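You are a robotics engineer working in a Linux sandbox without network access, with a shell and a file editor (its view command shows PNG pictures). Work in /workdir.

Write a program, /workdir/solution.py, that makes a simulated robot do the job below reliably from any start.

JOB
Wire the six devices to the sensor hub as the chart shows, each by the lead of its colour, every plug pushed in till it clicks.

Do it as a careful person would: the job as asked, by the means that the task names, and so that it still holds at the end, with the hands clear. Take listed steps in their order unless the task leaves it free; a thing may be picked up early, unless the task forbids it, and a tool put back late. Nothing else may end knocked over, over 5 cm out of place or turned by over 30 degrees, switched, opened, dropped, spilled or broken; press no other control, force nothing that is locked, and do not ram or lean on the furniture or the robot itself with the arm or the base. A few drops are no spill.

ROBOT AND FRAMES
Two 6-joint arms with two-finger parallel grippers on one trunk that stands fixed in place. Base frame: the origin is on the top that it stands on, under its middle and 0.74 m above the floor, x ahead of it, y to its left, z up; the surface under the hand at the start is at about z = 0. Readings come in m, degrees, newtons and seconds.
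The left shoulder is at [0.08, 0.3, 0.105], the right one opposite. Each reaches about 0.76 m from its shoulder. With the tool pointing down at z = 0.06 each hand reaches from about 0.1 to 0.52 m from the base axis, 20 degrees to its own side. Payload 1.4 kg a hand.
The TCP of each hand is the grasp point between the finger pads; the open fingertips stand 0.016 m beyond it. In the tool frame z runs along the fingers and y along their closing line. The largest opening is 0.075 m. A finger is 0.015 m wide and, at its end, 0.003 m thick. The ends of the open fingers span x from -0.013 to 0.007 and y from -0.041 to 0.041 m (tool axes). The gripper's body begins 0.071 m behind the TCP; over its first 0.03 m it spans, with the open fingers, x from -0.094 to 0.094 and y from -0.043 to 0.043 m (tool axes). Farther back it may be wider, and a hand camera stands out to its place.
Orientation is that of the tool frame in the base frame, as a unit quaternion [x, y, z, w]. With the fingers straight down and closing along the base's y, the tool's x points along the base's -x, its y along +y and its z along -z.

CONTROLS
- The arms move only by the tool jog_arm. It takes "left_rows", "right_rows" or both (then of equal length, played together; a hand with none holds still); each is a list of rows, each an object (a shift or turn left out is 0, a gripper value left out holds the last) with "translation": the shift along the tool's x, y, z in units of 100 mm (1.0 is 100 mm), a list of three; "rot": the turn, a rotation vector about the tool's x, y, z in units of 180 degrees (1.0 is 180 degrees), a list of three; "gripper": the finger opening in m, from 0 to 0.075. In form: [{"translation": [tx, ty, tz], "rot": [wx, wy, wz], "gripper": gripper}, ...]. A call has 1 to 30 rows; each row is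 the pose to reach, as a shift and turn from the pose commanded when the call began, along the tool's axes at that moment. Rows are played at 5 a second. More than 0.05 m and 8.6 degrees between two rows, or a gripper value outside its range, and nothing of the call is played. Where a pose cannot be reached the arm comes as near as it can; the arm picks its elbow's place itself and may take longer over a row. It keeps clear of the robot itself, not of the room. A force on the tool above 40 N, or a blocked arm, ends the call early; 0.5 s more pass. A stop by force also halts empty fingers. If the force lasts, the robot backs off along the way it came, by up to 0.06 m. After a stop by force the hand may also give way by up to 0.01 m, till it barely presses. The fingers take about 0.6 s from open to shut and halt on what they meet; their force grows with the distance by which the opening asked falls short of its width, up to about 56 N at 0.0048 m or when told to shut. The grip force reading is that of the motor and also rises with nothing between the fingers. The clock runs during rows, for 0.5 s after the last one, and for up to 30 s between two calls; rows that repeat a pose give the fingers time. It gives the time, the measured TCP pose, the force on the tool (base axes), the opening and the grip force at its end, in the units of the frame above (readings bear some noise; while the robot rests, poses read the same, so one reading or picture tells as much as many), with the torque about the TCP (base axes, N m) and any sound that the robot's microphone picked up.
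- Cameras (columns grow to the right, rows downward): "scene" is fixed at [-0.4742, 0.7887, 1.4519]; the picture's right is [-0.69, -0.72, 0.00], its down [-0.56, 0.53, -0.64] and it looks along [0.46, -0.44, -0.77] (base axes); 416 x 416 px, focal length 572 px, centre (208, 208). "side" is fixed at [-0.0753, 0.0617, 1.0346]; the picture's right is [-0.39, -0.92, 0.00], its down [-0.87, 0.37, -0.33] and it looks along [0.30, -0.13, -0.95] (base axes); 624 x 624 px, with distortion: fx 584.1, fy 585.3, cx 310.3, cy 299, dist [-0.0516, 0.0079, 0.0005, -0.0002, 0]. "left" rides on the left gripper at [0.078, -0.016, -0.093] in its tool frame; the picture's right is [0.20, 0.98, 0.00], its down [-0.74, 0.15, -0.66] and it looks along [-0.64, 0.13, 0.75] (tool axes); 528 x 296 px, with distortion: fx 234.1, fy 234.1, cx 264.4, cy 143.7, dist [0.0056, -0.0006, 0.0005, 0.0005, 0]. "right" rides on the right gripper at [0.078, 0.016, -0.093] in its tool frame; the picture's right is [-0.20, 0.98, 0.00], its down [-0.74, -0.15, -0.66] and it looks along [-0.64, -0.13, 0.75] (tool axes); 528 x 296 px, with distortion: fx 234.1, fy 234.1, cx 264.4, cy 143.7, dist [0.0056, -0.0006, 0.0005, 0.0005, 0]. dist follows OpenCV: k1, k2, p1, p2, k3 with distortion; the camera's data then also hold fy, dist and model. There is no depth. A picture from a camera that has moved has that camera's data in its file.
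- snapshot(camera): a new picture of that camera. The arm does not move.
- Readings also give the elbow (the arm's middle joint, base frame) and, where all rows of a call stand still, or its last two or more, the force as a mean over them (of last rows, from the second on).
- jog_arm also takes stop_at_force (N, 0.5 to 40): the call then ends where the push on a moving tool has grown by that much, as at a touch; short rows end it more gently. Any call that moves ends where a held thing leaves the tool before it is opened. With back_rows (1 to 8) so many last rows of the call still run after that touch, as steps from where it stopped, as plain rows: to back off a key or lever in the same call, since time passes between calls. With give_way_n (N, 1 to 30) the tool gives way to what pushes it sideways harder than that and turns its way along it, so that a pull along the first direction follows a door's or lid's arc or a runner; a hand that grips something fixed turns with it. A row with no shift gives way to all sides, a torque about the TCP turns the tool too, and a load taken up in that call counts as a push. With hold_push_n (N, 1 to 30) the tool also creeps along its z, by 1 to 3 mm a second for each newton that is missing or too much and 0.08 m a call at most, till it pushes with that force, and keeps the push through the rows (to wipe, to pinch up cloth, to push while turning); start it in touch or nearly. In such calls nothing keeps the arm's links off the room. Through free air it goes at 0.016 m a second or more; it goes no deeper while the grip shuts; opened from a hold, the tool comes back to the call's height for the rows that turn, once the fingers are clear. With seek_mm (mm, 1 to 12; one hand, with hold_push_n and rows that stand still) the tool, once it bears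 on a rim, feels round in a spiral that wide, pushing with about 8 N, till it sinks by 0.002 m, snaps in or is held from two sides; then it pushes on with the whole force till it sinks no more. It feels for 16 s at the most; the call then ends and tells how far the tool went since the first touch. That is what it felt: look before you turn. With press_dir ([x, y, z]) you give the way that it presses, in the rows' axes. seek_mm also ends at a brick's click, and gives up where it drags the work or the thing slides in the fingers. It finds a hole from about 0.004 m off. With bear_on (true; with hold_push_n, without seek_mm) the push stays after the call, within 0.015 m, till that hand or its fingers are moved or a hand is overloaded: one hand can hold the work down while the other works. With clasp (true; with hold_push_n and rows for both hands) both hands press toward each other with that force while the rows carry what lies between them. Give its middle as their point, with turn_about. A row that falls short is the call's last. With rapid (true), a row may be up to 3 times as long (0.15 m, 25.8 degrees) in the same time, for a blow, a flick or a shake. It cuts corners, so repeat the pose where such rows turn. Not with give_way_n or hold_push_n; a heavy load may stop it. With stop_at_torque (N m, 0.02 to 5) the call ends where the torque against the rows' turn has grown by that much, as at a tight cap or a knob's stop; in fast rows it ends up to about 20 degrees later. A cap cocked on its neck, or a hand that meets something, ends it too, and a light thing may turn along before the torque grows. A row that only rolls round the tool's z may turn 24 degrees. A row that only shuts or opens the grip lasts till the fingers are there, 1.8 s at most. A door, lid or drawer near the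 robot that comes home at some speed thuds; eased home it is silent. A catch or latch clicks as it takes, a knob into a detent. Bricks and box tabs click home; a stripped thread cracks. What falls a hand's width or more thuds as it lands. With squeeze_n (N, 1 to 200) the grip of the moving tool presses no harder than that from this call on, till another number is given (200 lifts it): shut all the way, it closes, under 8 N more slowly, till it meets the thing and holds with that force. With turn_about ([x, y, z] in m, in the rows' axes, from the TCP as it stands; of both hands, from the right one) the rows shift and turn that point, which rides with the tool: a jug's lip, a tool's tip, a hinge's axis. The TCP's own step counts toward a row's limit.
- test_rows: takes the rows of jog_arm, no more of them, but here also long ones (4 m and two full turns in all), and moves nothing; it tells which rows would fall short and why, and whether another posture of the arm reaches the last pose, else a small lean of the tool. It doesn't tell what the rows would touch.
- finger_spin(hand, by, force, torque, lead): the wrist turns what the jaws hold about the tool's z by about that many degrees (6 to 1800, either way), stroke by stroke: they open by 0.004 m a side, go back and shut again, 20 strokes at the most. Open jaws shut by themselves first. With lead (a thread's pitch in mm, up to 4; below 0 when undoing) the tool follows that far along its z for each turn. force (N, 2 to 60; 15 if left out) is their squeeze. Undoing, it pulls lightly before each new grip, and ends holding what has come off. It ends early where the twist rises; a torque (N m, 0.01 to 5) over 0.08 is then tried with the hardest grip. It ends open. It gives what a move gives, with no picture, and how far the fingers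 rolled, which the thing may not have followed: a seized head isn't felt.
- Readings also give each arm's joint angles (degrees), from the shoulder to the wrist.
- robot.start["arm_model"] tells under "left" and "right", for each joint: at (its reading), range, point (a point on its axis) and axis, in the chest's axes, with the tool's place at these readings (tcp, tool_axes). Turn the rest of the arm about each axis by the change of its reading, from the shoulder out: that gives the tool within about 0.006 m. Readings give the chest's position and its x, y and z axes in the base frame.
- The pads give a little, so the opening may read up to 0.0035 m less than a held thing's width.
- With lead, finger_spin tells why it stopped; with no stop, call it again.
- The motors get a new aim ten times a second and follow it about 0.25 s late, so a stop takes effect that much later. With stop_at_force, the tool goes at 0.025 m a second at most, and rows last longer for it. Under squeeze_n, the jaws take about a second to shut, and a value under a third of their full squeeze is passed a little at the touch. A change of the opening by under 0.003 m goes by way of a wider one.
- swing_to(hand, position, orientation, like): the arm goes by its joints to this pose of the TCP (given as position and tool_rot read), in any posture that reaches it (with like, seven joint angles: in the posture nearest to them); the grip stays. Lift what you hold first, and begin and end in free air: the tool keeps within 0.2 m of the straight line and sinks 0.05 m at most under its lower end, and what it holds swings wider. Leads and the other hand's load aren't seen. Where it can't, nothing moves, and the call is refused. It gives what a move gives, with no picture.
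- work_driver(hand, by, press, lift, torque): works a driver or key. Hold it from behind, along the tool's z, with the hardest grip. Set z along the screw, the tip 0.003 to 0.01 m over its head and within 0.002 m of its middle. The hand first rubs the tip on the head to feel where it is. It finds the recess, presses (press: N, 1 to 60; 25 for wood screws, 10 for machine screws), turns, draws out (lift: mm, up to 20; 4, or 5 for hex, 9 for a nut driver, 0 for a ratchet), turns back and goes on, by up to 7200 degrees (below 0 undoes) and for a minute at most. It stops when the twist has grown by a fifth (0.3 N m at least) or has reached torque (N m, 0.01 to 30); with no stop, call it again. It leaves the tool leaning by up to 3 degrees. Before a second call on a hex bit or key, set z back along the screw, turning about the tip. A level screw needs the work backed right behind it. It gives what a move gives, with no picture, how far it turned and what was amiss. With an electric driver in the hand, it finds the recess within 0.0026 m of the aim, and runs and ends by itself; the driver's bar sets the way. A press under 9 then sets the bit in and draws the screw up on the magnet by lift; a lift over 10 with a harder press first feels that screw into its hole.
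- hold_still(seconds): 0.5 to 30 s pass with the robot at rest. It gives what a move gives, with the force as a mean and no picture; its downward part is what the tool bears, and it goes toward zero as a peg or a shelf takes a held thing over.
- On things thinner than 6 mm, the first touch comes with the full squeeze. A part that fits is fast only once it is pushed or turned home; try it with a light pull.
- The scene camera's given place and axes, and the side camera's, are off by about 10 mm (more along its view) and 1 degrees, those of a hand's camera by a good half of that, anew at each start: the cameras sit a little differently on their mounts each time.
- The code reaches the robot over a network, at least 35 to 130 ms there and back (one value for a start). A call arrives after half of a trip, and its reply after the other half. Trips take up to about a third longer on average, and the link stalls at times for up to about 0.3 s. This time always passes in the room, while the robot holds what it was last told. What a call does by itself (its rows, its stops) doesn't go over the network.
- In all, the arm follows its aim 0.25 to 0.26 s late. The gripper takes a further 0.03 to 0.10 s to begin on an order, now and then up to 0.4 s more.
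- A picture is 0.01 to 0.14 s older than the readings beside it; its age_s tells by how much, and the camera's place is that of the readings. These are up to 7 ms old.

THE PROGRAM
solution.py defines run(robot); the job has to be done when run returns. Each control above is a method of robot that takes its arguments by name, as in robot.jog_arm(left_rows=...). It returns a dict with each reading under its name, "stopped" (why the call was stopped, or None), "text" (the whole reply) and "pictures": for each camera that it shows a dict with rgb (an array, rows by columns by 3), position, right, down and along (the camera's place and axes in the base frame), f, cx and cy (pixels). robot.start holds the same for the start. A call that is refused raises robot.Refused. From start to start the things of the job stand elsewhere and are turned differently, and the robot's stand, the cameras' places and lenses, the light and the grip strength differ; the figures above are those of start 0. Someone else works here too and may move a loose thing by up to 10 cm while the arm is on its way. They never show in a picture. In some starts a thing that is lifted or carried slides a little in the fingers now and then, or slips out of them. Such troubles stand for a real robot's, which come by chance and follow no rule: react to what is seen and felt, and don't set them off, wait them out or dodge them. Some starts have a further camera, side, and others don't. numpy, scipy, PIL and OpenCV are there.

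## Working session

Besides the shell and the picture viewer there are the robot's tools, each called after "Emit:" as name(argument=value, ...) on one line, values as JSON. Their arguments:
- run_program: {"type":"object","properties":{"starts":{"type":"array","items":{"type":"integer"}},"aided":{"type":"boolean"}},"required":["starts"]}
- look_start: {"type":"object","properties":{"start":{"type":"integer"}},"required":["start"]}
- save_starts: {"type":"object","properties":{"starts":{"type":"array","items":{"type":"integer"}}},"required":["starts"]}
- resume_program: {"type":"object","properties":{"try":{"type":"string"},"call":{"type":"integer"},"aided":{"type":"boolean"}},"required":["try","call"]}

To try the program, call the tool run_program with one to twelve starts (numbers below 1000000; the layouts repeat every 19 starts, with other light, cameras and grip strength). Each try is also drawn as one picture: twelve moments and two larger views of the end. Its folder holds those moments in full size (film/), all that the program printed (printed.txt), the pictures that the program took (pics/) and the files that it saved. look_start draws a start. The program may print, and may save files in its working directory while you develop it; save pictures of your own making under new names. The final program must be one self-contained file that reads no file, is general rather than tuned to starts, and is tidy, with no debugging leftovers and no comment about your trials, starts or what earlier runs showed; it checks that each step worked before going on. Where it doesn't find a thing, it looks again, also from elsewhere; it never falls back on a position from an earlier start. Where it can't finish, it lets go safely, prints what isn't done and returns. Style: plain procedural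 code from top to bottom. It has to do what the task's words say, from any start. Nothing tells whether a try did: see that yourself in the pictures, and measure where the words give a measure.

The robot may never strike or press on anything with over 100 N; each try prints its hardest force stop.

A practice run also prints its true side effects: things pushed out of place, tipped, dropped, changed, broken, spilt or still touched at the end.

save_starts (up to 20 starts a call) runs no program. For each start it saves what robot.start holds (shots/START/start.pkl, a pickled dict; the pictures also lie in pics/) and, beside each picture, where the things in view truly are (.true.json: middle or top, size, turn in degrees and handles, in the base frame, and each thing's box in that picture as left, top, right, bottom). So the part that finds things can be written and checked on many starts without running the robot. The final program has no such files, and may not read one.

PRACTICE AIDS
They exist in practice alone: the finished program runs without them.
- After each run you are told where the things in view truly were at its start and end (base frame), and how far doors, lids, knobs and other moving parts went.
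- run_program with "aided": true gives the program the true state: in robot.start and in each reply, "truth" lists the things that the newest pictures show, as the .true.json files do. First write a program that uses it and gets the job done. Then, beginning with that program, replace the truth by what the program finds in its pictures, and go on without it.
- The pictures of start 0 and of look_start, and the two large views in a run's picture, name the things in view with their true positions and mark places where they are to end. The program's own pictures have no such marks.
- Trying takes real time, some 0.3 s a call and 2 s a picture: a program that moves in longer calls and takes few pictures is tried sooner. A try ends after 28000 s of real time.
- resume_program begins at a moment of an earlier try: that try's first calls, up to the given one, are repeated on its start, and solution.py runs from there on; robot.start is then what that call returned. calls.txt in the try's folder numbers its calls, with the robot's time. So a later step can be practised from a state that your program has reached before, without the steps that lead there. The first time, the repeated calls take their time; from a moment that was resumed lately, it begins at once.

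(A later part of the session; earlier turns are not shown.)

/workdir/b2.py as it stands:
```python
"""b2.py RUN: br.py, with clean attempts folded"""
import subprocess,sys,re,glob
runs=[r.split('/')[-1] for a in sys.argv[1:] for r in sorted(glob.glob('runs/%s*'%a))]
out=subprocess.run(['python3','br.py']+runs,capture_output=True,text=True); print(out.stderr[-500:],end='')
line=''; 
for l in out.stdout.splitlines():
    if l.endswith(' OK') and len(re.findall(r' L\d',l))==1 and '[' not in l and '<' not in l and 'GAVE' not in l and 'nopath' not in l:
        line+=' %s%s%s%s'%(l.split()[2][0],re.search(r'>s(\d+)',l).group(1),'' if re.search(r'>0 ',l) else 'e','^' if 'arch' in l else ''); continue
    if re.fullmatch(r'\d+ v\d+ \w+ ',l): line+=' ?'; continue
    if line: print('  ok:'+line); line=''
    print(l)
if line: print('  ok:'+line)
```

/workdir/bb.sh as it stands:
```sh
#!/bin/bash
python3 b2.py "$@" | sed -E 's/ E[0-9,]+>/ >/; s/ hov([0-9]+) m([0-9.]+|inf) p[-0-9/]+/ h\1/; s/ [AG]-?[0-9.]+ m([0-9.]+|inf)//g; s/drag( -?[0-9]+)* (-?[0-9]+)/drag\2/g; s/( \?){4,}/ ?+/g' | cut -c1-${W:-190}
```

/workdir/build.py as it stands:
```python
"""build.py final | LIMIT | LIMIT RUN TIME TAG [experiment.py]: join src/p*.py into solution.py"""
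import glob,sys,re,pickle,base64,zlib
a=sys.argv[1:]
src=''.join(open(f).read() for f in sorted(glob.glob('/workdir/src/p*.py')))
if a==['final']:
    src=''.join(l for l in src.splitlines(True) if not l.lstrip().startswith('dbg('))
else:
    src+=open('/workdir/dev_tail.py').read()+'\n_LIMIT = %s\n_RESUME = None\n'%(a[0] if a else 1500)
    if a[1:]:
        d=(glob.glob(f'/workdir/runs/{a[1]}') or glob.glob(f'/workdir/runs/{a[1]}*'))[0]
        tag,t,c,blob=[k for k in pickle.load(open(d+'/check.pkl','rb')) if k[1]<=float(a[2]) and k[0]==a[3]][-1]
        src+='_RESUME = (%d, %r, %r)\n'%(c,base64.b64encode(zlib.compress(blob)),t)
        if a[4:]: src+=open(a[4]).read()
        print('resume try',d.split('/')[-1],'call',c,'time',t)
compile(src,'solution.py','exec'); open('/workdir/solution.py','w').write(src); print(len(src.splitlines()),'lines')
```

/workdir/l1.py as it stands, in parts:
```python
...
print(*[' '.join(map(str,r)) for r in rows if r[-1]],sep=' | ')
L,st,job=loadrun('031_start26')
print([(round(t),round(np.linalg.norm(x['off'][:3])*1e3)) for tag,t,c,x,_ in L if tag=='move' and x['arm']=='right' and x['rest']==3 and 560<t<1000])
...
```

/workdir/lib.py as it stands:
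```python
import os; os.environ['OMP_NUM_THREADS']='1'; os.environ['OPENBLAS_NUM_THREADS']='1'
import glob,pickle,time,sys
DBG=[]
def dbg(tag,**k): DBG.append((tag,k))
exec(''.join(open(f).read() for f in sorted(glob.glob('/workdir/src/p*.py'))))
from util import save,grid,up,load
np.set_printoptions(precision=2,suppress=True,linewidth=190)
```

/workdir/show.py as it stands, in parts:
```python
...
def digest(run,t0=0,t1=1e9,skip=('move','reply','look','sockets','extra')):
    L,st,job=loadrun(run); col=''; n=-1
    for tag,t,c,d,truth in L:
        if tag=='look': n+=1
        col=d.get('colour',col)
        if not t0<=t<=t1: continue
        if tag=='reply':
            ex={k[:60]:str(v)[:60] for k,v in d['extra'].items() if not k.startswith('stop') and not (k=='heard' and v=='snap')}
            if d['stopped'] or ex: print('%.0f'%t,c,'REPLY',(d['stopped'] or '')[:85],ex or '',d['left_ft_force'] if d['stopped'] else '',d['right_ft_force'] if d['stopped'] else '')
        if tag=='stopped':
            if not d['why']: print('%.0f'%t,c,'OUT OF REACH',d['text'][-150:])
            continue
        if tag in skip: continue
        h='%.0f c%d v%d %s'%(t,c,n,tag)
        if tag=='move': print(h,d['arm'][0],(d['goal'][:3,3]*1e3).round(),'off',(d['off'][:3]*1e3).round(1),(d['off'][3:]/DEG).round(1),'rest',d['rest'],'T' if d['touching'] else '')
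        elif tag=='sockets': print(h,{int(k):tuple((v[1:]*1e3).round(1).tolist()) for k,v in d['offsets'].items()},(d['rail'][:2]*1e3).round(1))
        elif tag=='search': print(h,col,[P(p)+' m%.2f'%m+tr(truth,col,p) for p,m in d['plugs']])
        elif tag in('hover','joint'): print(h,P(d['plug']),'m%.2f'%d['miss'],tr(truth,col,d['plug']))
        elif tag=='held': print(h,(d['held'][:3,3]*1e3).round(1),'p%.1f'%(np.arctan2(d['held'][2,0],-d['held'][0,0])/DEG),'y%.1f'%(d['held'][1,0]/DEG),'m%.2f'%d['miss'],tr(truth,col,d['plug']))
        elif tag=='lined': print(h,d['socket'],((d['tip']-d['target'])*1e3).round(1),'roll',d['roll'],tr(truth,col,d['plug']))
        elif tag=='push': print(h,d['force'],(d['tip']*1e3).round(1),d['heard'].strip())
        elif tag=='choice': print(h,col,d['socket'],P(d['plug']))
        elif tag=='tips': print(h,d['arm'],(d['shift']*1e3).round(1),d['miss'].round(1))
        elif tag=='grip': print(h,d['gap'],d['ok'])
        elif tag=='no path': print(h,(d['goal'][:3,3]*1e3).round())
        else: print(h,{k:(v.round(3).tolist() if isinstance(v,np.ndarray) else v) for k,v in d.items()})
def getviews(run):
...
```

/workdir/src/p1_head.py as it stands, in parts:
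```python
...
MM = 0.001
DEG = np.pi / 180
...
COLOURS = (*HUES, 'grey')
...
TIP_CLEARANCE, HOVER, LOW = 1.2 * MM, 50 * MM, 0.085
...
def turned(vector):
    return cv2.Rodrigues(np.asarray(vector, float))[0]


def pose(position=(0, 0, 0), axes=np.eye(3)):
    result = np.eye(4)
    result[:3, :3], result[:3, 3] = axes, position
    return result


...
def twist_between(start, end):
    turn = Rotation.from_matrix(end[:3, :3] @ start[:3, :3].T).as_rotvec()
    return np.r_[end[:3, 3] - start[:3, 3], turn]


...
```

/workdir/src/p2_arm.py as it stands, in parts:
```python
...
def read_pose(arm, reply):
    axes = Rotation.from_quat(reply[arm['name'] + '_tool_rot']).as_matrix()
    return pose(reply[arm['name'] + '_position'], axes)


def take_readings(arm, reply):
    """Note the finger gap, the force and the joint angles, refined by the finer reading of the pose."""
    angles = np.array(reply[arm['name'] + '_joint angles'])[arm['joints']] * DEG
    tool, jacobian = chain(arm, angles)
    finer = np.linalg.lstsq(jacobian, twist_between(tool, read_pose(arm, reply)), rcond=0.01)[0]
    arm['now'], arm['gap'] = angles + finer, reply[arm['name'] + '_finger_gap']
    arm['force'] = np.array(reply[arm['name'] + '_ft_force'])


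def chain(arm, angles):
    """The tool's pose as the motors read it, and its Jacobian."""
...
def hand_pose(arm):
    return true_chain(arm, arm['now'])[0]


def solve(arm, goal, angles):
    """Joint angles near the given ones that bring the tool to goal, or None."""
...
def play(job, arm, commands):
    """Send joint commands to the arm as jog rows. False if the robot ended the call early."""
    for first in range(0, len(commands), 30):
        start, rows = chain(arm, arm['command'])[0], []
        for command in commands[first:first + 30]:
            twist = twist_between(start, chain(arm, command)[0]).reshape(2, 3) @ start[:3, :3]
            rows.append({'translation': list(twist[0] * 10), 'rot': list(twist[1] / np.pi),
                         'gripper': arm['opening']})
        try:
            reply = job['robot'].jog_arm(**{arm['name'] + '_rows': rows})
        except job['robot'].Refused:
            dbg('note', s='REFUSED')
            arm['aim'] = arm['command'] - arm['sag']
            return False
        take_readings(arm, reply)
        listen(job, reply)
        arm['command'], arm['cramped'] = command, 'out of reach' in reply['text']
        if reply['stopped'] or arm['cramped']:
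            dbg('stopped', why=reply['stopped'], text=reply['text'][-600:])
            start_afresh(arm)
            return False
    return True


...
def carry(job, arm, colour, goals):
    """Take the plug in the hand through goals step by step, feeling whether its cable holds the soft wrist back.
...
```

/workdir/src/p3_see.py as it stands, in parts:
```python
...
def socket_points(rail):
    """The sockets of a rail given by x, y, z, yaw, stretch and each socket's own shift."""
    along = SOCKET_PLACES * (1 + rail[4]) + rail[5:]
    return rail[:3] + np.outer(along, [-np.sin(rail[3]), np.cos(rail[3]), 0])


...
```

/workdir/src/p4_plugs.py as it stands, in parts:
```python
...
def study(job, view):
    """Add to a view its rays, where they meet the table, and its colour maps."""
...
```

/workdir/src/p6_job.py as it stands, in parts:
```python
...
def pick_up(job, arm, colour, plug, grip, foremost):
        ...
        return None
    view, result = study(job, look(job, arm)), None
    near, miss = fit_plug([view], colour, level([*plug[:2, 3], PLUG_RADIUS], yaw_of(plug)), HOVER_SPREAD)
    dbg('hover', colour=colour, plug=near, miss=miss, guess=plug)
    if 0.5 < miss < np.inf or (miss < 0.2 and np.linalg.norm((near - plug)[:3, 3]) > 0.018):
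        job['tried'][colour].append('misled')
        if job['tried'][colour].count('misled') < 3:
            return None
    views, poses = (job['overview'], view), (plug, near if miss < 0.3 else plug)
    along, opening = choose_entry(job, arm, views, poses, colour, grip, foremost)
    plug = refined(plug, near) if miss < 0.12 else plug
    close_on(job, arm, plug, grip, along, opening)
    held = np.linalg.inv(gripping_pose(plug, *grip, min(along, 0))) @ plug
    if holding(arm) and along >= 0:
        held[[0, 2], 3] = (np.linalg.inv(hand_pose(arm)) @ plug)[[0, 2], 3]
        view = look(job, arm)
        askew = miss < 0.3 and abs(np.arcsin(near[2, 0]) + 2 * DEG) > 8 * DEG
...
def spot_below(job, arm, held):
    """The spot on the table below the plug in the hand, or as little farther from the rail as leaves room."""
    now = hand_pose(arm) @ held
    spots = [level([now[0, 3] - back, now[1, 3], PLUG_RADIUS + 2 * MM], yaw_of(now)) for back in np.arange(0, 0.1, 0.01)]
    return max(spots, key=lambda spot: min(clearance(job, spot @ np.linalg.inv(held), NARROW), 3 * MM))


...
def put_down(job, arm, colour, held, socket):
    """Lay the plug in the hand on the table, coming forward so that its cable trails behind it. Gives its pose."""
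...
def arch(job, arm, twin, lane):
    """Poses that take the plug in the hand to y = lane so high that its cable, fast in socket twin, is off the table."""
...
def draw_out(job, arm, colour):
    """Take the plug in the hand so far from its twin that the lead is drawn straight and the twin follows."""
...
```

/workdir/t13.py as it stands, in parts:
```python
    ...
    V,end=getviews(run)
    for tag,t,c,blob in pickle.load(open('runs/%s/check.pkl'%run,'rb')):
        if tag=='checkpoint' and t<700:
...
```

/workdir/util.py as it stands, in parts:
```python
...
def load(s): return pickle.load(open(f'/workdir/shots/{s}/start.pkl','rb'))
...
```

```bash
cd /workdir && cat > t15.py <<'E'
# offline exercise of the motion code with a mock robot that follows its commands
from show import *
class Mock:
    Refused=RuntimeError
    def __init__(s,job): s.job=job; s.n=0; s.rows=0; s.pose={n:chain(a,a['command'])[0] for n,a in job['arms'].items()}; s.q={n:a['command'].copy() for n,a in job['arms'].items()}; s.gap={'left':.0127,'right':.0127}
    def jog_arm(s,**k):
        s.n+=1
        for key,rows in k.items():
            n=key.split('_')[0]; a=s.job['arms'][n]; s.rows+=len(rows); base=s.pose[n]
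            for r in rows:
                p=base@pose(np.array(r['translation'])/10,turned(np.array(r['rot'])*np.pi))
                for _ in range(10):
                    t,J=chain(a,s.q[n]); s.q[n]=s.q[n]+np.linalg.solve(J,twist_between(t,p))
            s.pose[n]=p; s.gap[n]=max(rows[-1]['gripper'],.0127)
        r={'stopped':None,'text':'','heard':''}
        for n,a in s.job['arms'].items():
            q=np.zeros(7); q[a['joints']]=s.q[n]/DEG
            r.update({n+'_position':s.pose[n][:3,3],n+'_tool_rot':Rotation.from_matrix(s.pose[n][:3,:3]).as_quat(),n+'_joint angles':q,n+'_finger_gap':s.gap[n],n+'_ft_force':[0,0,0]})
        return r
for run in ('031_start30','031_start26'):
    V,end=getviews(run)
    for tag,t,c,blob in pickle.load(open('runs/%s/check.pkl'%run,'rb')):
        if tag=='grip' and t<700:
            job,d=pickle.loads(blob)
            if not d['ok']: continue
            job['tugs']=dict.fromkeys(COLOURS,0)
            for a in job['arms'].values(): a['sag']=a['sag']*0; a['command']=a['aim']=a['now']
            job['robot']=R=Mock(job); arm=job['arms'][d['arm']]; col=d['colour']
            v=[v for v in V if v['t']<t and v['gap']>0.07][-1]; job['overview']=study(job,v)
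            s=[k for k in job['wiring'][col] if k not in job['filled']][0]
            DBG.clear()
            a=carry(job,arm,col,[pose([0,0,HOVER])@hand_pose(arm)]); n1=R.n
            sb=spot_below(job,arm,d['held'])
            twin=sum(job['wiring'][col])-s
            b=carry(job,arm,col,arch(job,arm,twin,socket_points(job['rail'])[s,1])) if twin in job['filled'] else None; n2=R.n
            draw_out(job,arm,col); n3=R.n
            p=put_down(job,arm,col,d['held'],s)
            print(run,int(t),col,a,b,n1,n2,n3,R.n,R.rows,(sb[:3,3]/MM).round(),[k['s'] for g,k in DBG if g=='note'], 'maxlag %.1f'%(max(np.linalg.norm(k['lag']) for g,k in DBG if g=='lag')/MM))
E
time python3 t15.py
```

```text
031_start30 70 orange True None 3 3 32 51 55 [358. 333.   9.] ['OUT(264,-184,100)', 'down(265,-111,8,0)'] maxlag 2.8
031_start30 102 yellow True None 3 3 26 46 50 [328. 152.   9.] ['OUT(344,566,100)', 'down(355,552,9,0)'] maxlag 3.4
031_start30 134 grey True None 3 3 24 36 40 [369. 218.   9.] ['OUT(265,-135,100)', 'down(266,-121,8,-15)'] maxlag 3.2
031_start30 170 yellow True True 3 40 53 78 82 [339.  64.   9.] ['arch5', 'OUT(265,565,200)', 'down(396,365,9,0)'] maxlag 3.4
031_start30 191 yellow True True 3 40 54 80 84 [271.  99.   9.] ['arch5', 'OUT(345,565,200)', 'down(396,349,9,0)'] maxlag 3.4
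031_start30 239 purple True None 3 3 35 55 59 [336. -27.   9.] ['OUT(345,565,100)', 'down(356,552,9,0)'] maxlag 3.5
031_start30 275 blue True None 3 3 19 37 45 [ 400. -167.    9.] ['OUT(265,-385,200)', 'down(306,-390,9,0)'] maxlag 2.9
031_start30 305 blue True None 3 3 33 46 50 [247. -85.   9.] ['OUT(346,466,100)', 'down(357,487,9,0)'] maxlag 2.8
031_start30 362 green True None 3 3 28 47 51 [ 370. -262.    9.] ['OUT(264,165,100)', 'down(265,111,8,0)'] maxlag 3.4
031_start30 393 green True True 3 52 63 87 91 [ 357. -458.    9.] ['arch6', 'OUT(344,115,100)', 'down(395,-58,9,0)'] maxlag 3.4
031_start30 441 purple True True 3 50 56 74 78 [332. 101.   9.] ['arch6', 'OUT(344,-384,100)', 'down(355,-247,9,0)'] maxlag 2.9
031_start30 471 purple True True 3 44 50 68 72 [269. 103.   9.] ['arch5', 'OUT(344,-384,100)', 'down(355,-246,9,0)'] maxlag 3.8
031_start30 514 blue True True 3 37 63 81 85 [380. -12.   9.] ['arch6', 'OUT(264,-385,200)', 'down(330,-350,8,0)'] maxlag 3.6
031_start30 619 orange True True 3 49 62 85 89 [365. 450.   9.] ['arch6', 'OUT(344,-134,100)', 'down(355,19,8,0)'] maxlag 3.4
031_start30 665 grey True True 3 38 72 93 97 [407. 277.   9.] ['arch6', 'OUT(264,-184,100)', 'down(395,-86,8,0)'] maxlag 3.4
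031_start26 69 orange True None 3 3 31 47 51 [383. 313.   9.] ['OUT(267,-190,100)', 'down(266,-176,7,0)'] maxlag 2.7
031_start26 99 yellow True None 3 3 25 38 42 [407. 137.   9.] ['OUT(268,510,100)', 'down(269,492,9,0)'] maxlag 2.7
031_start26 129 yellow True True 3 39 52 78 82 [402.  71.   9.] ['arch5', 'OUT(267,510,200)', 'down(398,294,8,0)'] maxlag 3.3
031_start26 172 purple True None 3 3 26 45 49 [387. -52.   9.] ['OUT(267,-440,200)', 'down(268,-427,9,0)'] maxlag 3.4
031_start26 210 grey True None 3 3 21 48 52 [286. 130.   9.] ['OUT(267,-189,100)', 'down(358,56,9,0)'] maxlag 2.9
031_start26 231 grey True None 3 3 18 37 41 [361.  45.   9.] ['OUT(267,-189,100)', 'down(269,-116,8,0)'] maxlag 2.7
031_start26 266 blue True None 3 3 22 44 48 [ 342. -157.    9.] ['OUT(267,161,100)', 'down(358,27,8,0)'] maxlag 2.8
031_start26 300 blue True True 3 47 56 78 82 [ 375. -270.    9.] ['arch6', 'OUT(267,161,100)', 'down(358,24,8,0)'] maxlag 3.4
031_start26 335 green True None 3 3 30 58 62 [ 399. -306.    9.] ['OUT(267,161,100)', 'down(358,-92,9,0)'] maxlag 3.4
031_start26 375 green True True 3 51 62 86 90 [ 328. -489.    9.] ['arch6', 'OUT(347,61,100)', 'down(398,-114,9,0)'] maxlag 3.5
031_start26 415 purple True True 3 47 53 71 75 [318. 127.   9.] ['arch5', 'OUT(347,-439,100)', 'down(358,-300,9,0)'] maxlag 3.8
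031_start26 452 orange True True 3 50 59 80 84 [408. 384.   9.] ['arch6', 'OUT(267,-139,100)', 'down(358,-21,8,0)'] maxlag 3.3
031_start26 528 grey True True 3 24 52 78 82 [244.  57.   9.] ['arch2', 'OUT(347,-439,200)', 'down(359,-185,9,-31)'] maxlag 3.7
031_start26 555 grey True True 3 49 58 78 82 [263.  36.   9.] ['arch6', 'OUT(347,511,100)', 'down(358,331,9,0)'] maxlag 3.5
real	1m1.296s
user	1m0.599s
sys	0m0.551s
```

```bash
cd /workdir && python3 build.py 2000 && rm -rf src_v032 && cp -r src src_v032
```

```text
1757 lines
```

Emit:
run_program(starts=[26,30,39,41,42,43,44,45,46,47,48,49], aided=true)

```text
start 26: the program ran to its end; ended at 873 s after 742 calls; force stops 0; side effects: none; picture: runs/032_start26/film.png
truly, at the start (base frame, m): grey lead middle [0.195, 0.132, 0.005]; grey plug middle [0.286, 0.227, 0.007], turned -57.0 degrees; grey plug middle [0.315, 0.16, 0.011], turned -60.0 degrees; yellow lead middle [0.286, 0.125, 0.003]; yellow plug middle [0.411, 0.139, 0.007], turned -97.0 degrees; yellow plug middle [0.403, 0.076, 0.007], turned -98.0 degrees; orange lead middle [0.27, 0.362, 0.003]; orange plug middle [0.396, 0.374, 0.007], turned -99.0 degrees; orange plug middle [0.387, 0.311, 0.007], turned -99.0 degrees; blue lead middle [0.226, -0.191, 0.003]; blue plug middle [0.347, -0.156, 0.007], turned -89.0 degrees; blue plug middle [0.349, -0.22, 0.007], turned -89.0 degrees; green lead middle [0.276, -0.32, 0.003]; green plug middle [0.402, -0.308, 0.007], turned -99.0 degrees; green plug middle [0.392, -0.371, 0.007], turned -99.0 degrees; purple lead middle [0.266, -0.053, 0.003]
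truly, at the end (base frame, m): grey lead middle [0.365, 0.226, 0.023]; grey plug middle [0.455, 0.386, 0.035], turned -89.0 degrees; grey plug middle [0.454, 0.075, 0.034], turned -91.0 degrees; yellow lead middle [0.358, 0.198, 0.019]; yellow plug middle [0.454, 0.118, 0.034], turned -92.0 degrees; yellow plug middle [0.454, 0.296, 0.035], turned -87.0 degrees; orange lead middle [0.354, 0.116, 0.035]; orange plug middle [0.455, -0.009, 0.035], turned -91.0 degrees; orange plug middle [0.454, 0.207, 0.034], turned -89.0 degrees; blue lead middle [0.368, -0.073, 0.025]; blue plug middle [0.455, -0.183, 0.035], turned -91.0 degrees; blue plug middle [0.455, 0.033, 0.035], turned -90.0 degrees; green lead middle [0.357, -0.183, 0.019]; green plug middle [0.455, -0.273, 0.035], turned -91.0 degrees; green plug middle [0.455, -0.093, 0.035], turned -89.0 degrees; purple lead middle [0.371, -0.205, 0.025]
filled 12 clock 872.5

start 30: the program ran to its end; ended at 1044 s after 945 calls; force stops 1, the hardest at 40 N; side effects: none; picture: runs/032_start30/film.png
truly, at the start (base frame, m): grey lead middle [0.252, 0.242, 0.003]; grey plug middle [0.374, 0.277, 0.007], turned -89.0 degrees; grey plug middle [0.376, 0.213, 0.007], turned -89.0 degrees; yellow lead middle [0.209, 0.124, 0.003]; yellow plug middle [0.334, 0.146, 0.007], turned -95.0 degrees; yellow plug middle [0.329, 0.082, 0.007], turned -95.0 degrees; orange lead middle [0.239, 0.347, 0.003]; orange plug middle [0.358, 0.391, 0.007], turned -84.0 degrees; orange plug middle [0.364, 0.328, 0.007], turned -84.0 degrees; blue lead middle [0.281, -0.182, 0.003]; blue plug middle [0.383, -0.107, 0.007], turned -68.0 degrees; blue plug middle [0.406, -0.166, 0.007], turned -68.0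 degrees; green lead middle [0.277, -0.343, 0.003]; green plug middle [0.377, -0.265, 0.007], turned -67.0 degrees; green plug middle [0.402, -0.324, 0.007], turned -67.0 degrees; purple lead middle [0.229, 0.027, 0.003]
truly, at the end (base frame, m): grey lead middle [0.371, 0.284, 0.02]; grey plug middle [0.454, 0.436, 0.035], turned -87.0 degrees; grey plug middle [0.454, 0.126, 0.035], turned -94.0 degrees; yellow lead middle [0.357, 0.254, 0.025]; yellow plug middle [0.455, 0.167, 0.034], turned -90.0 degrees; yellow plug middle [0.455, 0.347, 0.035], turned -89.0 degrees; orange lead middle [0.379, 0.175, 0.031]; orange plug middle [0.455, 0.041, 0.035], turned -91.0 degrees; orange plug middle [0.455, 0.257, 0.035], turned -89.0 degrees; blue lead middle [0.377, -0.032, 0.019]; blue plug middle [0.454, -0.132, 0.034], turned -91.0 degrees; blue plug middle [0.454, 0.082, 0.035], turned -89.0 degrees; green lead middle [0.358, -0.137, 0.018]; green plug middle [0.455, -0.223, 0.035], turned -91.0 degrees; green plug middle [0.455, -0.044, 0.035], turned -88.0 degrees; purple lead middle [0.37, -0.153, 0.023]
filled 12 clock 1043.7

start 39: the program ran to its end; ended at 772 s after 672 calls; force stops 2, the hardest at 40 N; side effects: none; picture: runs/032_start39/film.png
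truly, at the start (base frame, m): grey lead middle [0.175, 0.083, 0.003]; grey plug middle [0.262, 0.158, 0.007], turned -69.0 degrees; grey plug middle [0.29, 0.141, 0.007], turned -52.0 degrees; yellow lead middle [0.179, -0.015, 0.005]; yellow plug middle [0.3, 0.01, 0.007], turned 106.0 degrees; yellow plug middle [0.29, -0.049, 0.008], turned 64.0 degrees; orange lead middle [0.241, 0.283, 0.003]; orange plug middle [0.368, 0.292, 0.007], turned -100.0 degrees; orange plug middle [0.356, 0.229, 0.007], turned -100.0 degrees; blue lead middle [0.24, -0.281, 0.005]; blue plug middle [0.364, -0.244, 0.007], turned -83.0 degrees; blue plug middle [0.36, -0.302, 0.007], turned -87.0 degrees; green lead middle [0.191, -0.361, 0.004]; green plug middle [0.308, -0.404, 0.007], turned -122.0 degrees; green plug middle [0.274, -0.458, 0.007], turned -125.0 degrees; purple lead middle [0.252, -0.171, 0.003]
truly, at the end (base frame, m): grey lead middle [0.315, 0.134, 0.023]; grey plug middle [0.404, 0.287, 0.035], turned -89.0 degrees; grey plug middle [0.404, -0.024, 0.036], turned -91.0 degrees; yellow lead middle [0.3, 0.078, 0.021]; yellow plug middle [0.404, 0.017, 0.034], turned 90.0 degrees; yellow plug middle [0.405, 0.197, 0.035], turned 91.0 degrees; orange lead middle [0.305, 0.022, 0.034]; orange plug middle [0.405, -0.109, 0.035], turned -90.0 degrees; orange plug middle [0.405, 0.107, 0.034], turned -91.0 degrees; blue lead middle [0.294, -0.175, 0.016]; blue plug middle [0.405, -0.067, 0.034], turned -89.0 degrees; blue plug middle [0.405, -0.283, 0.035], turned -90.0 degrees; green lead middle [0.324, -0.28, 0.025]; green plug middle [0.404, -0.373, 0.034], turned -91.0 degrees; green plug middle [0.404, -0.193, 0.036], turned -90.0 degrees; purple lead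 middle [0.317, -0.302, 0.02]
filled 12 clock 772.1

start 41: the program ran to its end; ended at 848 s after 742 calls; force stops 1, the hardest at 50 N; side effects: none; picture: runs/032_start41/film.png
truly, at the start (base frame, m): grey lead middle [0.203, 0.162, 0.003]; grey plug middle [0.319, 0.213, 0.007], turned -81.0 degrees; grey plug middle [0.329, 0.15, 0.007], turned -81.0 degrees; yellow lead middle [0.242, 0.024, 0.003]; yellow plug middle [0.353, 0.085, 0.007], turned -76.0 degrees; yellow plug middle [0.369, 0.023, 0.007], turned -76.0 degrees; orange lead middle [0.258, 0.301, 0.003]; orange plug middle [0.347, 0.392, 0.007], turned -59.0 degrees; orange plug middle [0.379, 0.337, 0.007], turned -59.0 degrees; blue lead middle [0.244, -0.222, 0.003]; blue plug middle [0.357, -0.166, 0.007], turned -78.0 degrees; blue plug middle [0.37, -0.228, 0.007], turned -78.0 degrees; green lead middle [0.232, -0.323, 0.003]; green plug middle [0.35, -0.277, 0.007], turned -84.0 degrees; green plug middle [0.358, -0.341, 0.007], turned -84.0 degrees; purple lead middle [0.169, -0.091, 0.003]
truly, at the end (base frame, m): grey lead middle [0.324, 0.222, 0.025]; grey plug middle [0.404, 0.386, 0.036], turned -85.0 degrees; grey plug middle [0.405, 0.075, 0.035], turned -90.0 degrees; yellow lead middle [0.307, 0.205, 0.018]; yellow plug middle [0.405, 0.117, 0.035], turned -91.0 degrees; yellow plug middle [0.405, 0.296, 0.035], turned -88.0 degrees; orange lead middle [0.303, 0.118, 0.029]; orange plug middle [0.404, 0.207, 0.034], turned -89.0 degrees; blue lead middle [0.323, -0.085, 0.021]; blue plug middle [0.405, -0.183, 0.034], turned -91.0 degrees; blue plug middle [0.405, 0.033, 0.035], turned -89.0 degrees; green lead middle [0.308, -0.18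, 0.016]; green plug middle [0.403, -0.272, 0.035], turned -94.0 degrees; green plug middle [0.405, -0.093, 0.035], turned -90.0 degrees; purple lead middle [0.315, -0.202, 0.022]; purple plug middle [0.403, -0.362, 0.034], turned -93.0 degrees
filled 12 clock 847.8

start 42: the program ran to its end; ended at 1002 s after 905 calls; force stops 1, the hardest at 44 N; side effects: none; picture: runs/032_start42/film.png
truly, at the start (base frame, m): grey lead middle [0.282, 0.135, 0.003]; grey plug middle [0.385, 0.208, 0.007], turned -70.0 degrees; grey plug middle [0.407, 0.148, 0.007], turned -70.0 degrees; yellow lead middle [0.24, -0.044, 0.003]; yellow plug middle [0.341, 0.031, 0.007], turned -66.0 degrees; yellow plug middle [0.366, -0.025, 0.007], turned -68.0 degrees; orange lead middle [0.274, 0.36, 0.003]; orange plug middle [0.394, 0.32, 0.007], turned -123.0 degrees; orange plug middle [0.36, 0.266, 0.007], turned -123.0 degrees; blue lead middle [0.259, -0.155, 0.005]; blue plug middle [0.385, -0.179, 0.007], turned -115.0 degrees; blue plug middle [0.355, -0.236, 0.007], turned -113.0 degrees; green lead middle [0.202, -0.344, 0.003]; green plug middle [0.323, -0.305, 0.007], turned -87.0 degrees; green plug middle [0.326, -0.369, 0.007], turned -87.0 degrees; purple lead middle [0.251, -0.079, 0.005]
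truly, at the end (base frame, m): grey lead middle [0.388, 0.182, 0.026]; grey plug middle [0.455, 0.337, 0.035], turned -90.0 degrees; grey plug middle [0.455, 0.025, 0.035], turned -91.0 degrees; yellow lead middle [0.352, 0.151, 0.02]; yellow plug middle [0.454, 0.067, 0.034], turned -90.0 degrees; yellow plug middle [0.455, 0.247, 0.035], turned -89.0 degrees; orange lead middle [0.352, 0.057, 0.025]; orange plug middle [0.455, -0.059, 0.035], turned -90.0 degrees; orange plug middle [0.454, 0.157, 0.035], turned -90.0 degrees; blue lead middle [0.344, -0.128, 0.014]; blue plug middle [0.455, -0.017, 0.034], turned -89.0 degrees; blue plug middle [0.453, -0.233, 0.035], turned -91.0 degrees; green lead middle [0.356, -0.234, 0.019]; green plug middle [0.455, -0.322, 0.035], turned -92.0 degrees; green plug middle [0.454, -0.143, 0.034], turned -89.0 degrees; purple lead middle [0.365, -0.256, 0.019]
filled 12 clock 1002.4

start 43: the program ran to its end; ended at 50 s after 34 calls; force stops 0; side effects: none; picture: runs/032_start43/film.png
truly, at the start (base frame, m): grey lead middle [0.215, 0.187, 0.003]; grey plug middle [0.339, 0.214, 0.007], turned -92.0 degrees; grey plug middle [0.336, 0.15, 0.007], turned -92.0 degrees; yellow lead middle [0.291, 0.04, 0.003]; yellow plug middle [0.417, 0.054, 0.007], turned -98.0 degrees; yellow plug middle [0.407, -0.01, 0.007], turned -98.0 degrees; orange lead middle [0.292, 0.327, 0.003]; orange plug middle [0.409, 0.376, 0.007], turned -82.0 degrees; orange plug middle [0.418, 0.313, 0.007], turned -82.0 degrees; blue lead middle [0.258, -0.283, 0.003]; blue plug middle [0.375, -0.236, 0.007], turned -83.0 degrees; blue plug middle [0.383, -0.3, 0.007], turned -83.0 degrees; green lead middle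 [0.218, -0.405, 0.003]; green plug middle [0.316, -0.325, 0.007], turned -65.0 degrees; green plug middle [0.343, -0.383, 0.007], turned -65.0 degrees; purple lead middle [0.228, -0.066, 0.003]
truly, at the end (base frame, m): grey lead middle [0.215, 0.187, 0.003]; grey plug middle [0.339, 0.214, 0.007], turned -92.0 degrees; grey plug middle [0.336, 0.15, 0.007], turned -92.0 degrees; yellow lead middle [0.291, 0.04, 0.003]; yellow plug middle [0.417, 0.054, 0.007], turned -98.0 degrees; yellow plug middle [0.407, -0.01, 0.007], turned -98.0 degrees; orange lead middle [0.292, 0.327, 0.003]; orange plug middle [0.409, 0.376, 0.007], turned -82.0 degrees; orange plug middle [0.418, 0.313, 0.007], turned -82.0 degrees; blue lead middle [0.258, -0.283, 0.003]; blue plug middle [0.375, -0.236, 0.007], turned -83.0 degrees; blue plug middle [0.383, -0.3, 0.007], turned -83.0 degrees; green lead middle [0.218, -0.405, 0.003]; green plug middle [0.316, -0.325, 0.007], turned -65.0 degrees; green plug middle [0.343, -0.383, 0.007], turned -65.0 degrees; purple lead middle [0.228, -0.066, 0.003]
Not done: the sockets were not found, so nothing is wired.
filled 0 clock 50.3

start 44: the program ran to its end; ended at 984 s after 858 calls; force stops 0; side effects: none; picture: runs/032_start44/film.png
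truly, at the start (base frame, m): grey lead middle [0.305, 0.175, 0.005]; grey plug middle [0.398, 0.235, 0.008], turned 133.0 degrees; grey plug middle [0.43, 0.189, 0.007], turned 93.0 degrees; yellow lead middle [0.282, 0.06, 0.003]; yellow plug middle [0.41, 0.08, 0.007], turned -90.0 degrees; yellow plug middle [0.399, 0.018, 0.007], turned -99.0 degrees; orange lead middle [0.267, 0.389, 0.003]; orange plug middle [0.391, 0.413, 0.007], turned -93.0 degrees; orange plug middle [0.387, 0.349, 0.007], turned -93.0 degrees; blue lead middle [0.256, -0.155, 0.003]; blue plug middle [0.381, -0.176, 0.007], turned -114.0 degrees; blue plug middle [0.354, -0.235, 0.007], turned -114.0 degrees; green lead middle [0.291, -0.313, 0.003]; green plug middle [0.414, -0.284, 0.007], turned -91.0 degrees; green plug middle [0.412, -0.348, 0.007], turned -91.0 degrees; purple lead middle [0.25, -0.025, 0.003]
truly, at the end (base frame, m): grey lead middle [0.381, 0.228, 0.028]; grey plug middle [0.455, 0.386, 0.035], turned 91.0 degrees; grey plug middle [0.455, 0.075, 0.035], turned 89.0 degrees; yellow lead middle [0.357, 0.212, 0.03]; yellow plug middle [0.455, 0.117, 0.035], turned -91.0 degrees; yellow plug middle [0.455, 0.297, 0.035], turned -89.0 degrees; orange lead middle [0.367, 0.138, 0.021]; orange plug middle [0.455, -0.008, 0.035], turned -92.0 degrees; orange plug middle [0.454, 0.207, 0.035], turned -89.0 degrees; blue lead middle [0.358, -0.075, 0.026]; blue plug middle [0.454, -0.183, 0.035], turned -91.0 degrees; blue plug middle [0.454, 0.033, 0.034], turned -89.0 degrees; green lead middle [0.356, -0.184, 0.021]; green plug middle [0.454, -0.273, 0.035], turned -91.0 degrees; green plug middle [0.455, -0.093, 0.035], turned -90.0 degrees; purple lead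 middle [0.364, -0.205, 0.022]
filled 12 clock 984.1

start 45: the program ran to its end; ended at 2000 s after 1466 calls; force stops 1, the hardest at 42 N; side effects: sw grey lead b is still touched; picture: runs/032_start45/film.png
truly, at the start (base frame, m): grey lead middle [0.195, 0.132, 0.005]; grey plug middle [0.286, 0.227, 0.007], turned -57.0 degrees; grey plug middle [0.315, 0.16, 0.011], turned -60.0 degrees; yellow lead middle [0.286, 0.125, 0.003]; yellow plug middle [0.411, 0.139, 0.007], turned -97.0 degrees; yellow plug middle [0.403, 0.076, 0.007], turned -98.0 degrees; orange lead middle [0.27, 0.362, 0.003]; orange plug middle [0.396, 0.374, 0.007], turned -99.0 degrees; orange plug middle [0.387, 0.311, 0.007], turned -99.0 degrees; blue lead middle [0.226, -0.191, 0.003]; blue plug middle [0.347, -0.156, 0.007], turned -89.0 degrees; blue plug middle [0.349, -0.22, 0.007], turned -89.0 degrees; green lead middle [0.276, -0.32, 0.003]; green plug middle [0.402, -0.308, 0.007], turned -99.0 degrees; green plug middle [0.392, -0.371, 0.007], turned -99.0 degrees; purple lead middle [0.266, -0.053, 0.003]
truly, at the end (base frame, m): grey lead middle [0.287, 0.043, 0.024]; grey plug middle [0.3, 0.103, 0.007], turned -102.0 degrees; grey plug middle [0.446, 0.075, 0.035], turned -91.0 degrees; yellow lead middle [0.36, 0.194, 0.019]; yellow plug middle [0.454, 0.118, 0.034], turned -94.0 degrees; yellow plug middle [0.454, 0.297, 0.035], turned -90.0 degrees; orange lead middle [0.359, 0.116, 0.03]; orange plug middle [0.455, -0.009, 0.035], turned -91.0 degrees; orange plug middle [0.455, 0.207, 0.035], turned -89.0 degrees; blue lead middle [0.372, -0.072, 0.019]; blue plug middle [0.455, -0.183, 0.035], turned -91.0 degrees;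 blue plug middle [0.455, 0.033, 0.035], turned -90.0 degrees; green lead middle [0.359, -0.183, 0.018]; green plug middle [0.455, -0.273, 0.035], turned -90.0 degrees; green plug middle [0.454, -0.092, 0.034], turned -92.0 degrees; purple lead middle [0.39, -0.179, 0.037]
dev limit
filled 10 clock 2000.3

start 46: the program ran to its end; ended at 1309 s after 1050 calls; force stops 1, the hardest at 44 N; side effects: none; picture: runs/032_start46/film.png
truly, at the start (base frame, m): grey lead middle [0.19, 0.064, 0.004]; grey plug middle [0.282, 0.151, 0.007], turned -60.0 degrees; grey plug middle [0.313, 0.095, 0.007], turned -63.0 degrees; yellow lead middle [0.29, 0.042, 0.003]; yellow plug middle [0.412, 0.073, 0.007], turned -91.0 degrees; yellow plug middle [0.412, 0.009, 0.007], turned -91.0 degrees; orange lead middle [0.234, 0.338, 0.003]; orange plug middle [0.359, 0.316, 0.007], turned -114.0 degrees; orange plug middle [0.332, 0.258, 0.007], turned -114.0 degrees; blue lead middle [0.265, -0.192, 0.004]; blue plug middle [0.391, -0.184, 0.008], turned -98.0 degrees; blue plug middle [0.379, -0.245, 0.007], turned -101.0 degrees; green lead middle [0.203, -0.311, 0.003]; green plug middle [0.33, -0.313, 0.007], turned -106.0 degrees; green plug middle [0.312, -0.375, 0.007], turned -106.0 degrees; purple lead middle [0.299, -0.145, 0.004]
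truly, at the end (base frame, m): grey lead middle [0.368, 0.171, 0.02]; grey plug middle [0.455, 0.336, 0.035], turned -88.0 degrees; grey plug middle [0.454, 0.025, 0.035], turned -89.0 degrees; yellow lead middle [0.413, 0.193, 0.017]; yellow plug middle [0.454, 0.067, 0.034], turned -91.0 degrees; yellow plug middle [0.454, 0.247, 0.036], turned -86.0 degrees; orange lead middle [0.372, 0.056, 0.019]; orange plug middle [0.455, -0.058, 0.035], turned -92.0 degrees; orange plug middle [0.455, 0.156, 0.035], turned -89.0 degrees; blue lead middle [0.374, -0.147, 0.027]; blue plug middle [0.454, -0.017, 0.036], turned -90.0 degrees; blue plug middle [0.454, -0.233, 0.034], turned -90.0 degrees; green lead middle [0.358, -0.23, 0.022]; green plug middle [0.455, -0.322, 0.035], turned -91.0 degrees; green plug middle [0.455, -0.143, 0.035], turned -89.0 degrees; purple lead middle [0.396, -0.242, 0.031]
filled 12 clock 1309.4

start 47: the program ran to its end; ended at 902 s after 800 calls; force stops 0; side effects: none; picture: runs/032_start47/film.png
truly, at the start (base frame, m): grey lead middle [0.242, 0.145, 0.003]; grey plug middle [0.367, 0.169, 0.007], turned -94.0 degrees; grey plug middle [0.362, 0.105, 0.007], turned -94.0 degrees; yellow lead middle [0.226, 0.001, 0.003]; yellow plug middle [0.352, 0.014, 0.007], turned -97.0 degrees; yellow plug middle [0.342, -0.048, 0.007], turned -102.0 degrees; orange lead middle [0.278, 0.226, 0.003]; orange plug middle [0.398, 0.269, 0.007], turned -85.0 degrees; orange plug middle [0.403, 0.205, 0.007], turned -85.0 degrees; blue lead middle [0.218, -0.265, 0.003]; blue plug middle [0.34, -0.23, 0.007], turned -88.0 degrees; blue plug middle [0.341, -0.294, 0.007], turned -88.0 degrees; green lead middle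 [0.283, -0.334, 0.003]; green plug middle [0.414, -0.329, 0.007], turned -113.0 degrees; green plug middle [0.389, -0.388, 0.007], turned -113.0 degrees; purple lead middle [0.2, -0.105, 0.003]
truly, at the end (base frame, m): grey lead middle [0.365, 0.13, 0.022]; grey plug middle [0.455, 0.286, 0.035], turned -88.0 degrees; grey plug middle [0.455, -0.025, 0.035], turned -90.0 degrees; yellow lead middle [0.358, 0.104, 0.019]; yellow plug middle [0.455, 0.017, 0.034], turned -91.0 degrees; yellow plug middle [0.455, 0.197, 0.035], turned -89.0 degrees; orange lead middle [0.353, 0.026, 0.024]; orange plug middle [0.454, -0.108, 0.034], turned -94.0 degrees; orange plug middle [0.454, 0.107, 0.034], turned -91.0 degrees; blue lead middle [0.345, -0.177, 0.016]; blue plug middle [0.455, -0.067, 0.035], turned -90.0 degrees; blue plug middle [0.455, -0.282, 0.035], turned -92.0 degrees; green lead middle [0.347, -0.308, 0.018]; green plug middle [0.455, -0.193, 0.035], turned -90.0 degrees; green plug middle [0.454, -0.373, 0.034], turned -91.0 degrees; purple lead middle [0.368, -0.304, 0.027]
filled 12 clock 902.4

start 48: the program ran to its end; ended at 874 s after 791 calls; force stops 0; side effects: none; picture: runs/032_start48/film.png
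truly, at the start (base frame, m): grey lead middle [0.236, 0.185, 0.004]; grey plug middle [0.356, 0.215, 0.007], turned -92.0 degrees; grey plug middle [0.36, 0.145, 0.007], turned -95.0 degrees; yellow lead middle [0.234, 0.058, 0.003]; yellow plug middle [0.36, 0.043, 0.007], turned -111.0 degrees; yellow plug middle [0.336, -0.017, 0.007], turned -111.0 degrees; orange lead middle [0.312, 0.258, 0.003]; orange plug middle [0.401, 0.351, 0.007], turned -58.0 degrees; orange plug middle [0.432, 0.294, 0.007], turned -58.0 degrees; blue lead middle [0.212, -0.18, 0.003]; blue plug middle [0.335, -0.209, 0.007], turned -118.0 degrees; blue plug middle [0.305, -0.265, 0.007], turned -118.0 degrees; green lead middle [0.282, -0.417, 0.003]; green plug middle [0.397, -0.363, 0.007], turned -80.0 degrees; green plug middle [0.408, -0.427, 0.007], turned -80.0 degrees; purple lead middle [0.297, -0.228, 0.009]
truly, at the end (base frame, m): grey lead middle [0.364, 0.175, 0.019]; grey plug middle [0.453, 0.336, 0.034], turned -87.0 degrees; grey plug middle [0.455, 0.025, 0.035], turned -91.0 degrees; yellow lead middle [0.357, 0.154, 0.018]; yellow plug middle [0.454, 0.068, 0.034], turned -92.0 degrees; yellow plug middle [0.455, 0.247, 0.034], turned -89.0 degrees; orange lead middle [0.35, 0.065, 0.016]; orange plug middle [0.454, -0.059, 0.034], turned 86.0 degrees; orange plug middle [0.454, 0.157, 0.034], turned -90.0 degrees; blue lead middle [0.355, -0.127, 0.029]; blue plug middle [0.453, -0.232, 0.034], turned -92.0 degrees; blue plug middle [0.455, -0.017, 0.035], turned -89.0 degrees; green lead middle [0.356, -0.232, 0.02]; green plug middle [0.454, -0.322, 0.035], turned -92.0 degrees; green plug middle [0.455, -0.143, 0.035], turned -89.0 degrees; purple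 lead middle [0.368, -0.255, 0.018]
filled 12 clock 873.9

start 49: the program ran to its end; ended at 1725 s after 1250 calls; force stops 1, the hardest at 40 N; side effects: none; picture: runs/032_start49/film.png
truly, at the start (base frame, m): grey lead middle [0.252, 0.242, 0.003]; grey plug middle [0.374, 0.277, 0.007], turned -89.0 degrees; grey plug middle [0.376, 0.213, 0.007], turned -89.0 degrees; yellow lead middle [0.209, 0.124, 0.003]; yellow plug middle [0.334, 0.146, 0.007], turned -95.0 degrees; yellow plug middle [0.329, 0.082, 0.007], turned -95.0 degrees; orange lead middle [0.239, 0.347, 0.003]; orange plug middle [0.358, 0.391, 0.007], turned -84.0 degrees; orange plug middle [0.364, 0.328, 0.007], turned -84.0 degrees; blue lead middle [0.281, -0.182, 0.003]; blue plug middle [0.383, -0.107, 0.007], turned -68.0 degrees; blue plug middle [0.406, -0.166, 0.007], turned -68.0 degrees; green lead middle [0.277, -0.343, 0.003]; green plug middle [0.377, -0.265, 0.007], turned -67.0 degrees; green plug middle [0.402, -0.324, 0.007], turned -67.0 degrees; purple lead middle [0.229, 0.027, 0.003]
truly, at the end (base frame, m): grey lead middle [0.368, 0.272, 0.023]; grey plug middle [0.455, 0.437, 0.035], turned -89.0 degrees; grey plug middle [0.455, 0.125, 0.035], turned -91.0 degrees; yellow lead middle [0.365, 0.244, 0.02]; yellow plug middle [0.455, 0.167, 0.035], turned -90.0 degrees; yellow plug middle [0.455, 0.347, 0.035], turned -89.0 degrees; orange lead middle [0.366, 0.176, 0.024]; orange plug middle [0.454, 0.042, 0.035], turned -94.0 degrees; orange plug middle [0.454, 0.257, 0.035], turned -90.0 degrees; blue lead middle [0.363, -0.03, 0.021]; blue plug middle [0.455, -0.133, 0.034], turned -91.0 degrees; blue plug middle [0.454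, 0.083, 0.034], turned -91.0 degrees; green lead middle [0.356, -0.132, 0.017]; green plug middle [0.454, -0.222, 0.035], turned -93.0 degrees; green plug middle [0.455, -0.043, 0.035], turned -89.0 degrees; purple lead middle [0.432, -0.128, 0.041]
filled 12 clock 1724.6
```

```bash
cd /workdir; W=170 ./bb.sh 032_start45 | head -120
```

```text
== 032_start45  chart 0.29 0.94  plan o2 y3 g4 y1 p7 b9 b5 g10 g8 p11 o6 g0
  ok: o2 y3 y1^ p7
252 v36 grey 321,163 y32 m0.04|282,227 y34 m0.17 >s4 l h37 >-30 drag-1 down(355,65,8,0)
  ok: g4 b9
369 v48 blue 388,-288 y-30 m0.01 >s5 r h49 >-17 drag1 down(357,-242,9,0)
  ok: b5 g10 g8 p11 o6^
675 v75 grey 283,418 y-22 m0.15 >s0 l h76
682 v77 grey 310,329 y25 m0.33
  ok: ? ?
698 v80 grey 309,73 y-44 m0.21
  ok: ?
707 v82 grey 286,479 y48 m0.29
712 v83 grey 103,350 y144 m0.11 NO GRIP
718 v84 grey 155,522 y101 m0.15 >s0 l h85 >0 NOGRIP 0.0
  ok: ?+
755 v90 grey 234,116 y-10 m0.16 >s0 l h91 >-17 NOGRIP 0.0
771 v92 grey 272,84 y92 m0.15 >s0 r(0, 39) h93 >-30 drag-0 down(307,-15,10,0)
  ok: ?
828 v95 grey 279,27 y41 m0.03 >s0 l h96 >0 TUG14/20 TUG12/22 down(277,33,9,0) >s0 SWAP <pop> work4:-15True L99:1/5/14 OK
926 v100 grey 262,263 y-10 m0.20 >s4 l(0, 5) h101
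933 v102 grey 411,-24 y-85 m0.23
935 v103 grey 256,273 y-10 m0.23
941 v104 grey 248,-26 y-9 m0.24
  ok: ?
959 v106 grey 389,-43 y-95 m0.06 >s4 r(180, 39) h107 >42 NOGRIP 24.5
983 v108 grey 360,8 y-78 m0.08 >s4 l h109 >0 L112:7/10/13 L114:6/8/10 L115:8/10/12 L116:6/8/10 L118:6/8/11 L119:6/8/11 down(357,235,10,0) >s4 SWAP <pop> work0:-15True OUT
1216 v122 grey 402,368 y-38 m0.26 >s0 l h123
1225 v124 grey 389,101 y73 m0.20
  ok: ?
1231 v126 grey 378,93 y177 m0.09 >s0 l(180, 20) h127 >-17 NOGRIP 0.0
1245 v128 grey 340,33 y-79 m0.09 >s0 l h129 >0 NOGRIP 0.0
  ok: ?
1266 v131 grey 258,269 y-10 m0.29
  ok: ?
1275 v133 grey 232,-21 y-23 m0.19 >s0 l(0, 20) h134
1287 v135 grey 290,35 y-159 m0.19 >s0 l(0, 5) h136 >-30 NOGRIP 0.0
1314 v137 grey 240,23 y102 m0.23
1316 v138 grey 230,30 y98 m0.12 >s0 r(0, 20) h139 >-45 NOGRIP 0.0
1340 v140 grey 297,28 y-152 m0.19 >s0 l(0, 5) h141 >26 NOGRIP 3.8 drag-2 >s0 SWAP <pop> work4:-15True OUT(346,511,100) L143:0/5/13 OK
1442 v144 grey 322,193 y11 m0.11 >s4 l h145 >26 NOGRIP 1.0
1461 v146 grey 299,175 y-2 m0.15 >s4 l h147 >-30 drag0 down(332,334,12,0)
1494 v148 grey 416,159 y-20 m0.17 >s4 l h149
  ok: ?+
1525 v155 grey 315,324 y111 m0.24
1530 v156 grey 241,-22 y103 m0.13 >s4 r h157
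  ok: ? ?
1558 v160 grey 350,304 y-133 m0.09 >s4 l(180, 20) h161 >0 NOGRIP 0.7
  ok: ?
1578 v163 grey 359,99 y-79 m0.07 >s4 l h164 >-17 NOGRIP 0.0
1595 v165 grey 320,307 y-68 m0.25
1598 v166 grey 412,333 y46 m0.11 >s4 l h167 >-30 NOGRIP 0.0
  ok: ? ?
1620 v170 grey 405,334 y-122 m0.16 >s4 l(180, 39) h171 >26 [1634 F 42 N] NOGRIP 24.5 >s4 SWAP
  ok: ? ?
1648 v174 grey 406,64 y-98 m0.24
1652 v175 grey 241,300 y-77 m0.16 >s4 l h176 >42 NOGRIP 0.0
  ok: ?
1680 v178 grey 318,310 y-74 m0.22
1689 v179 grey 318,318 y104 m0.24
1694 v180 grey 405,91 y70 m0.25
1698 v181 grey 320,308 y-73 m0.26
1703 v182 grey 164,449 y37 m0.18 >s4 l(0, 5) h183 >0 NOGRIP 0.0
1718 v184 grey 320,307 y-74 m0.12 >s4 l h185 >-45 NOGRIP 0.0
1736 v186 grey 322,109 y-41 m0.12 >s4 l h187 >-65 NOGRIP 0.0
1753 v188 grey 320,311 y-73 m0.21
  ok: ?
1764 v190 grey 258,272 y-11 m0.20
  ok: ?
1771 v192 grey 190,404 y93 m0.26
1777 v193 grey 319,319 y103 m0.24
  ok: ?
1788 v195 grey 318,311 y-76 m0.22
  ok: ? ? ?
1811 v199 grey 320,310 y-75 m0.25
1817 v200 grey 366,488 y-25 m0.30
  ok: ?+
1868 v210 grey  >s4 l(0, 5) h211 >26 NOGRIP 0.0
1888 v212 grey 289,36 y95 m0.11 >s4 r h213 >-17 NOGRIP 0.0
1913 v214 grey 322,314 y-70 m0.22
1916 v215 grey 322,314 y-72 m0.16 >s4 l h216 >-30 NOGRIP 0.0 >s4 SWAP <pop> work0:-19True OUT(266,-189,100) L218:0/3
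```

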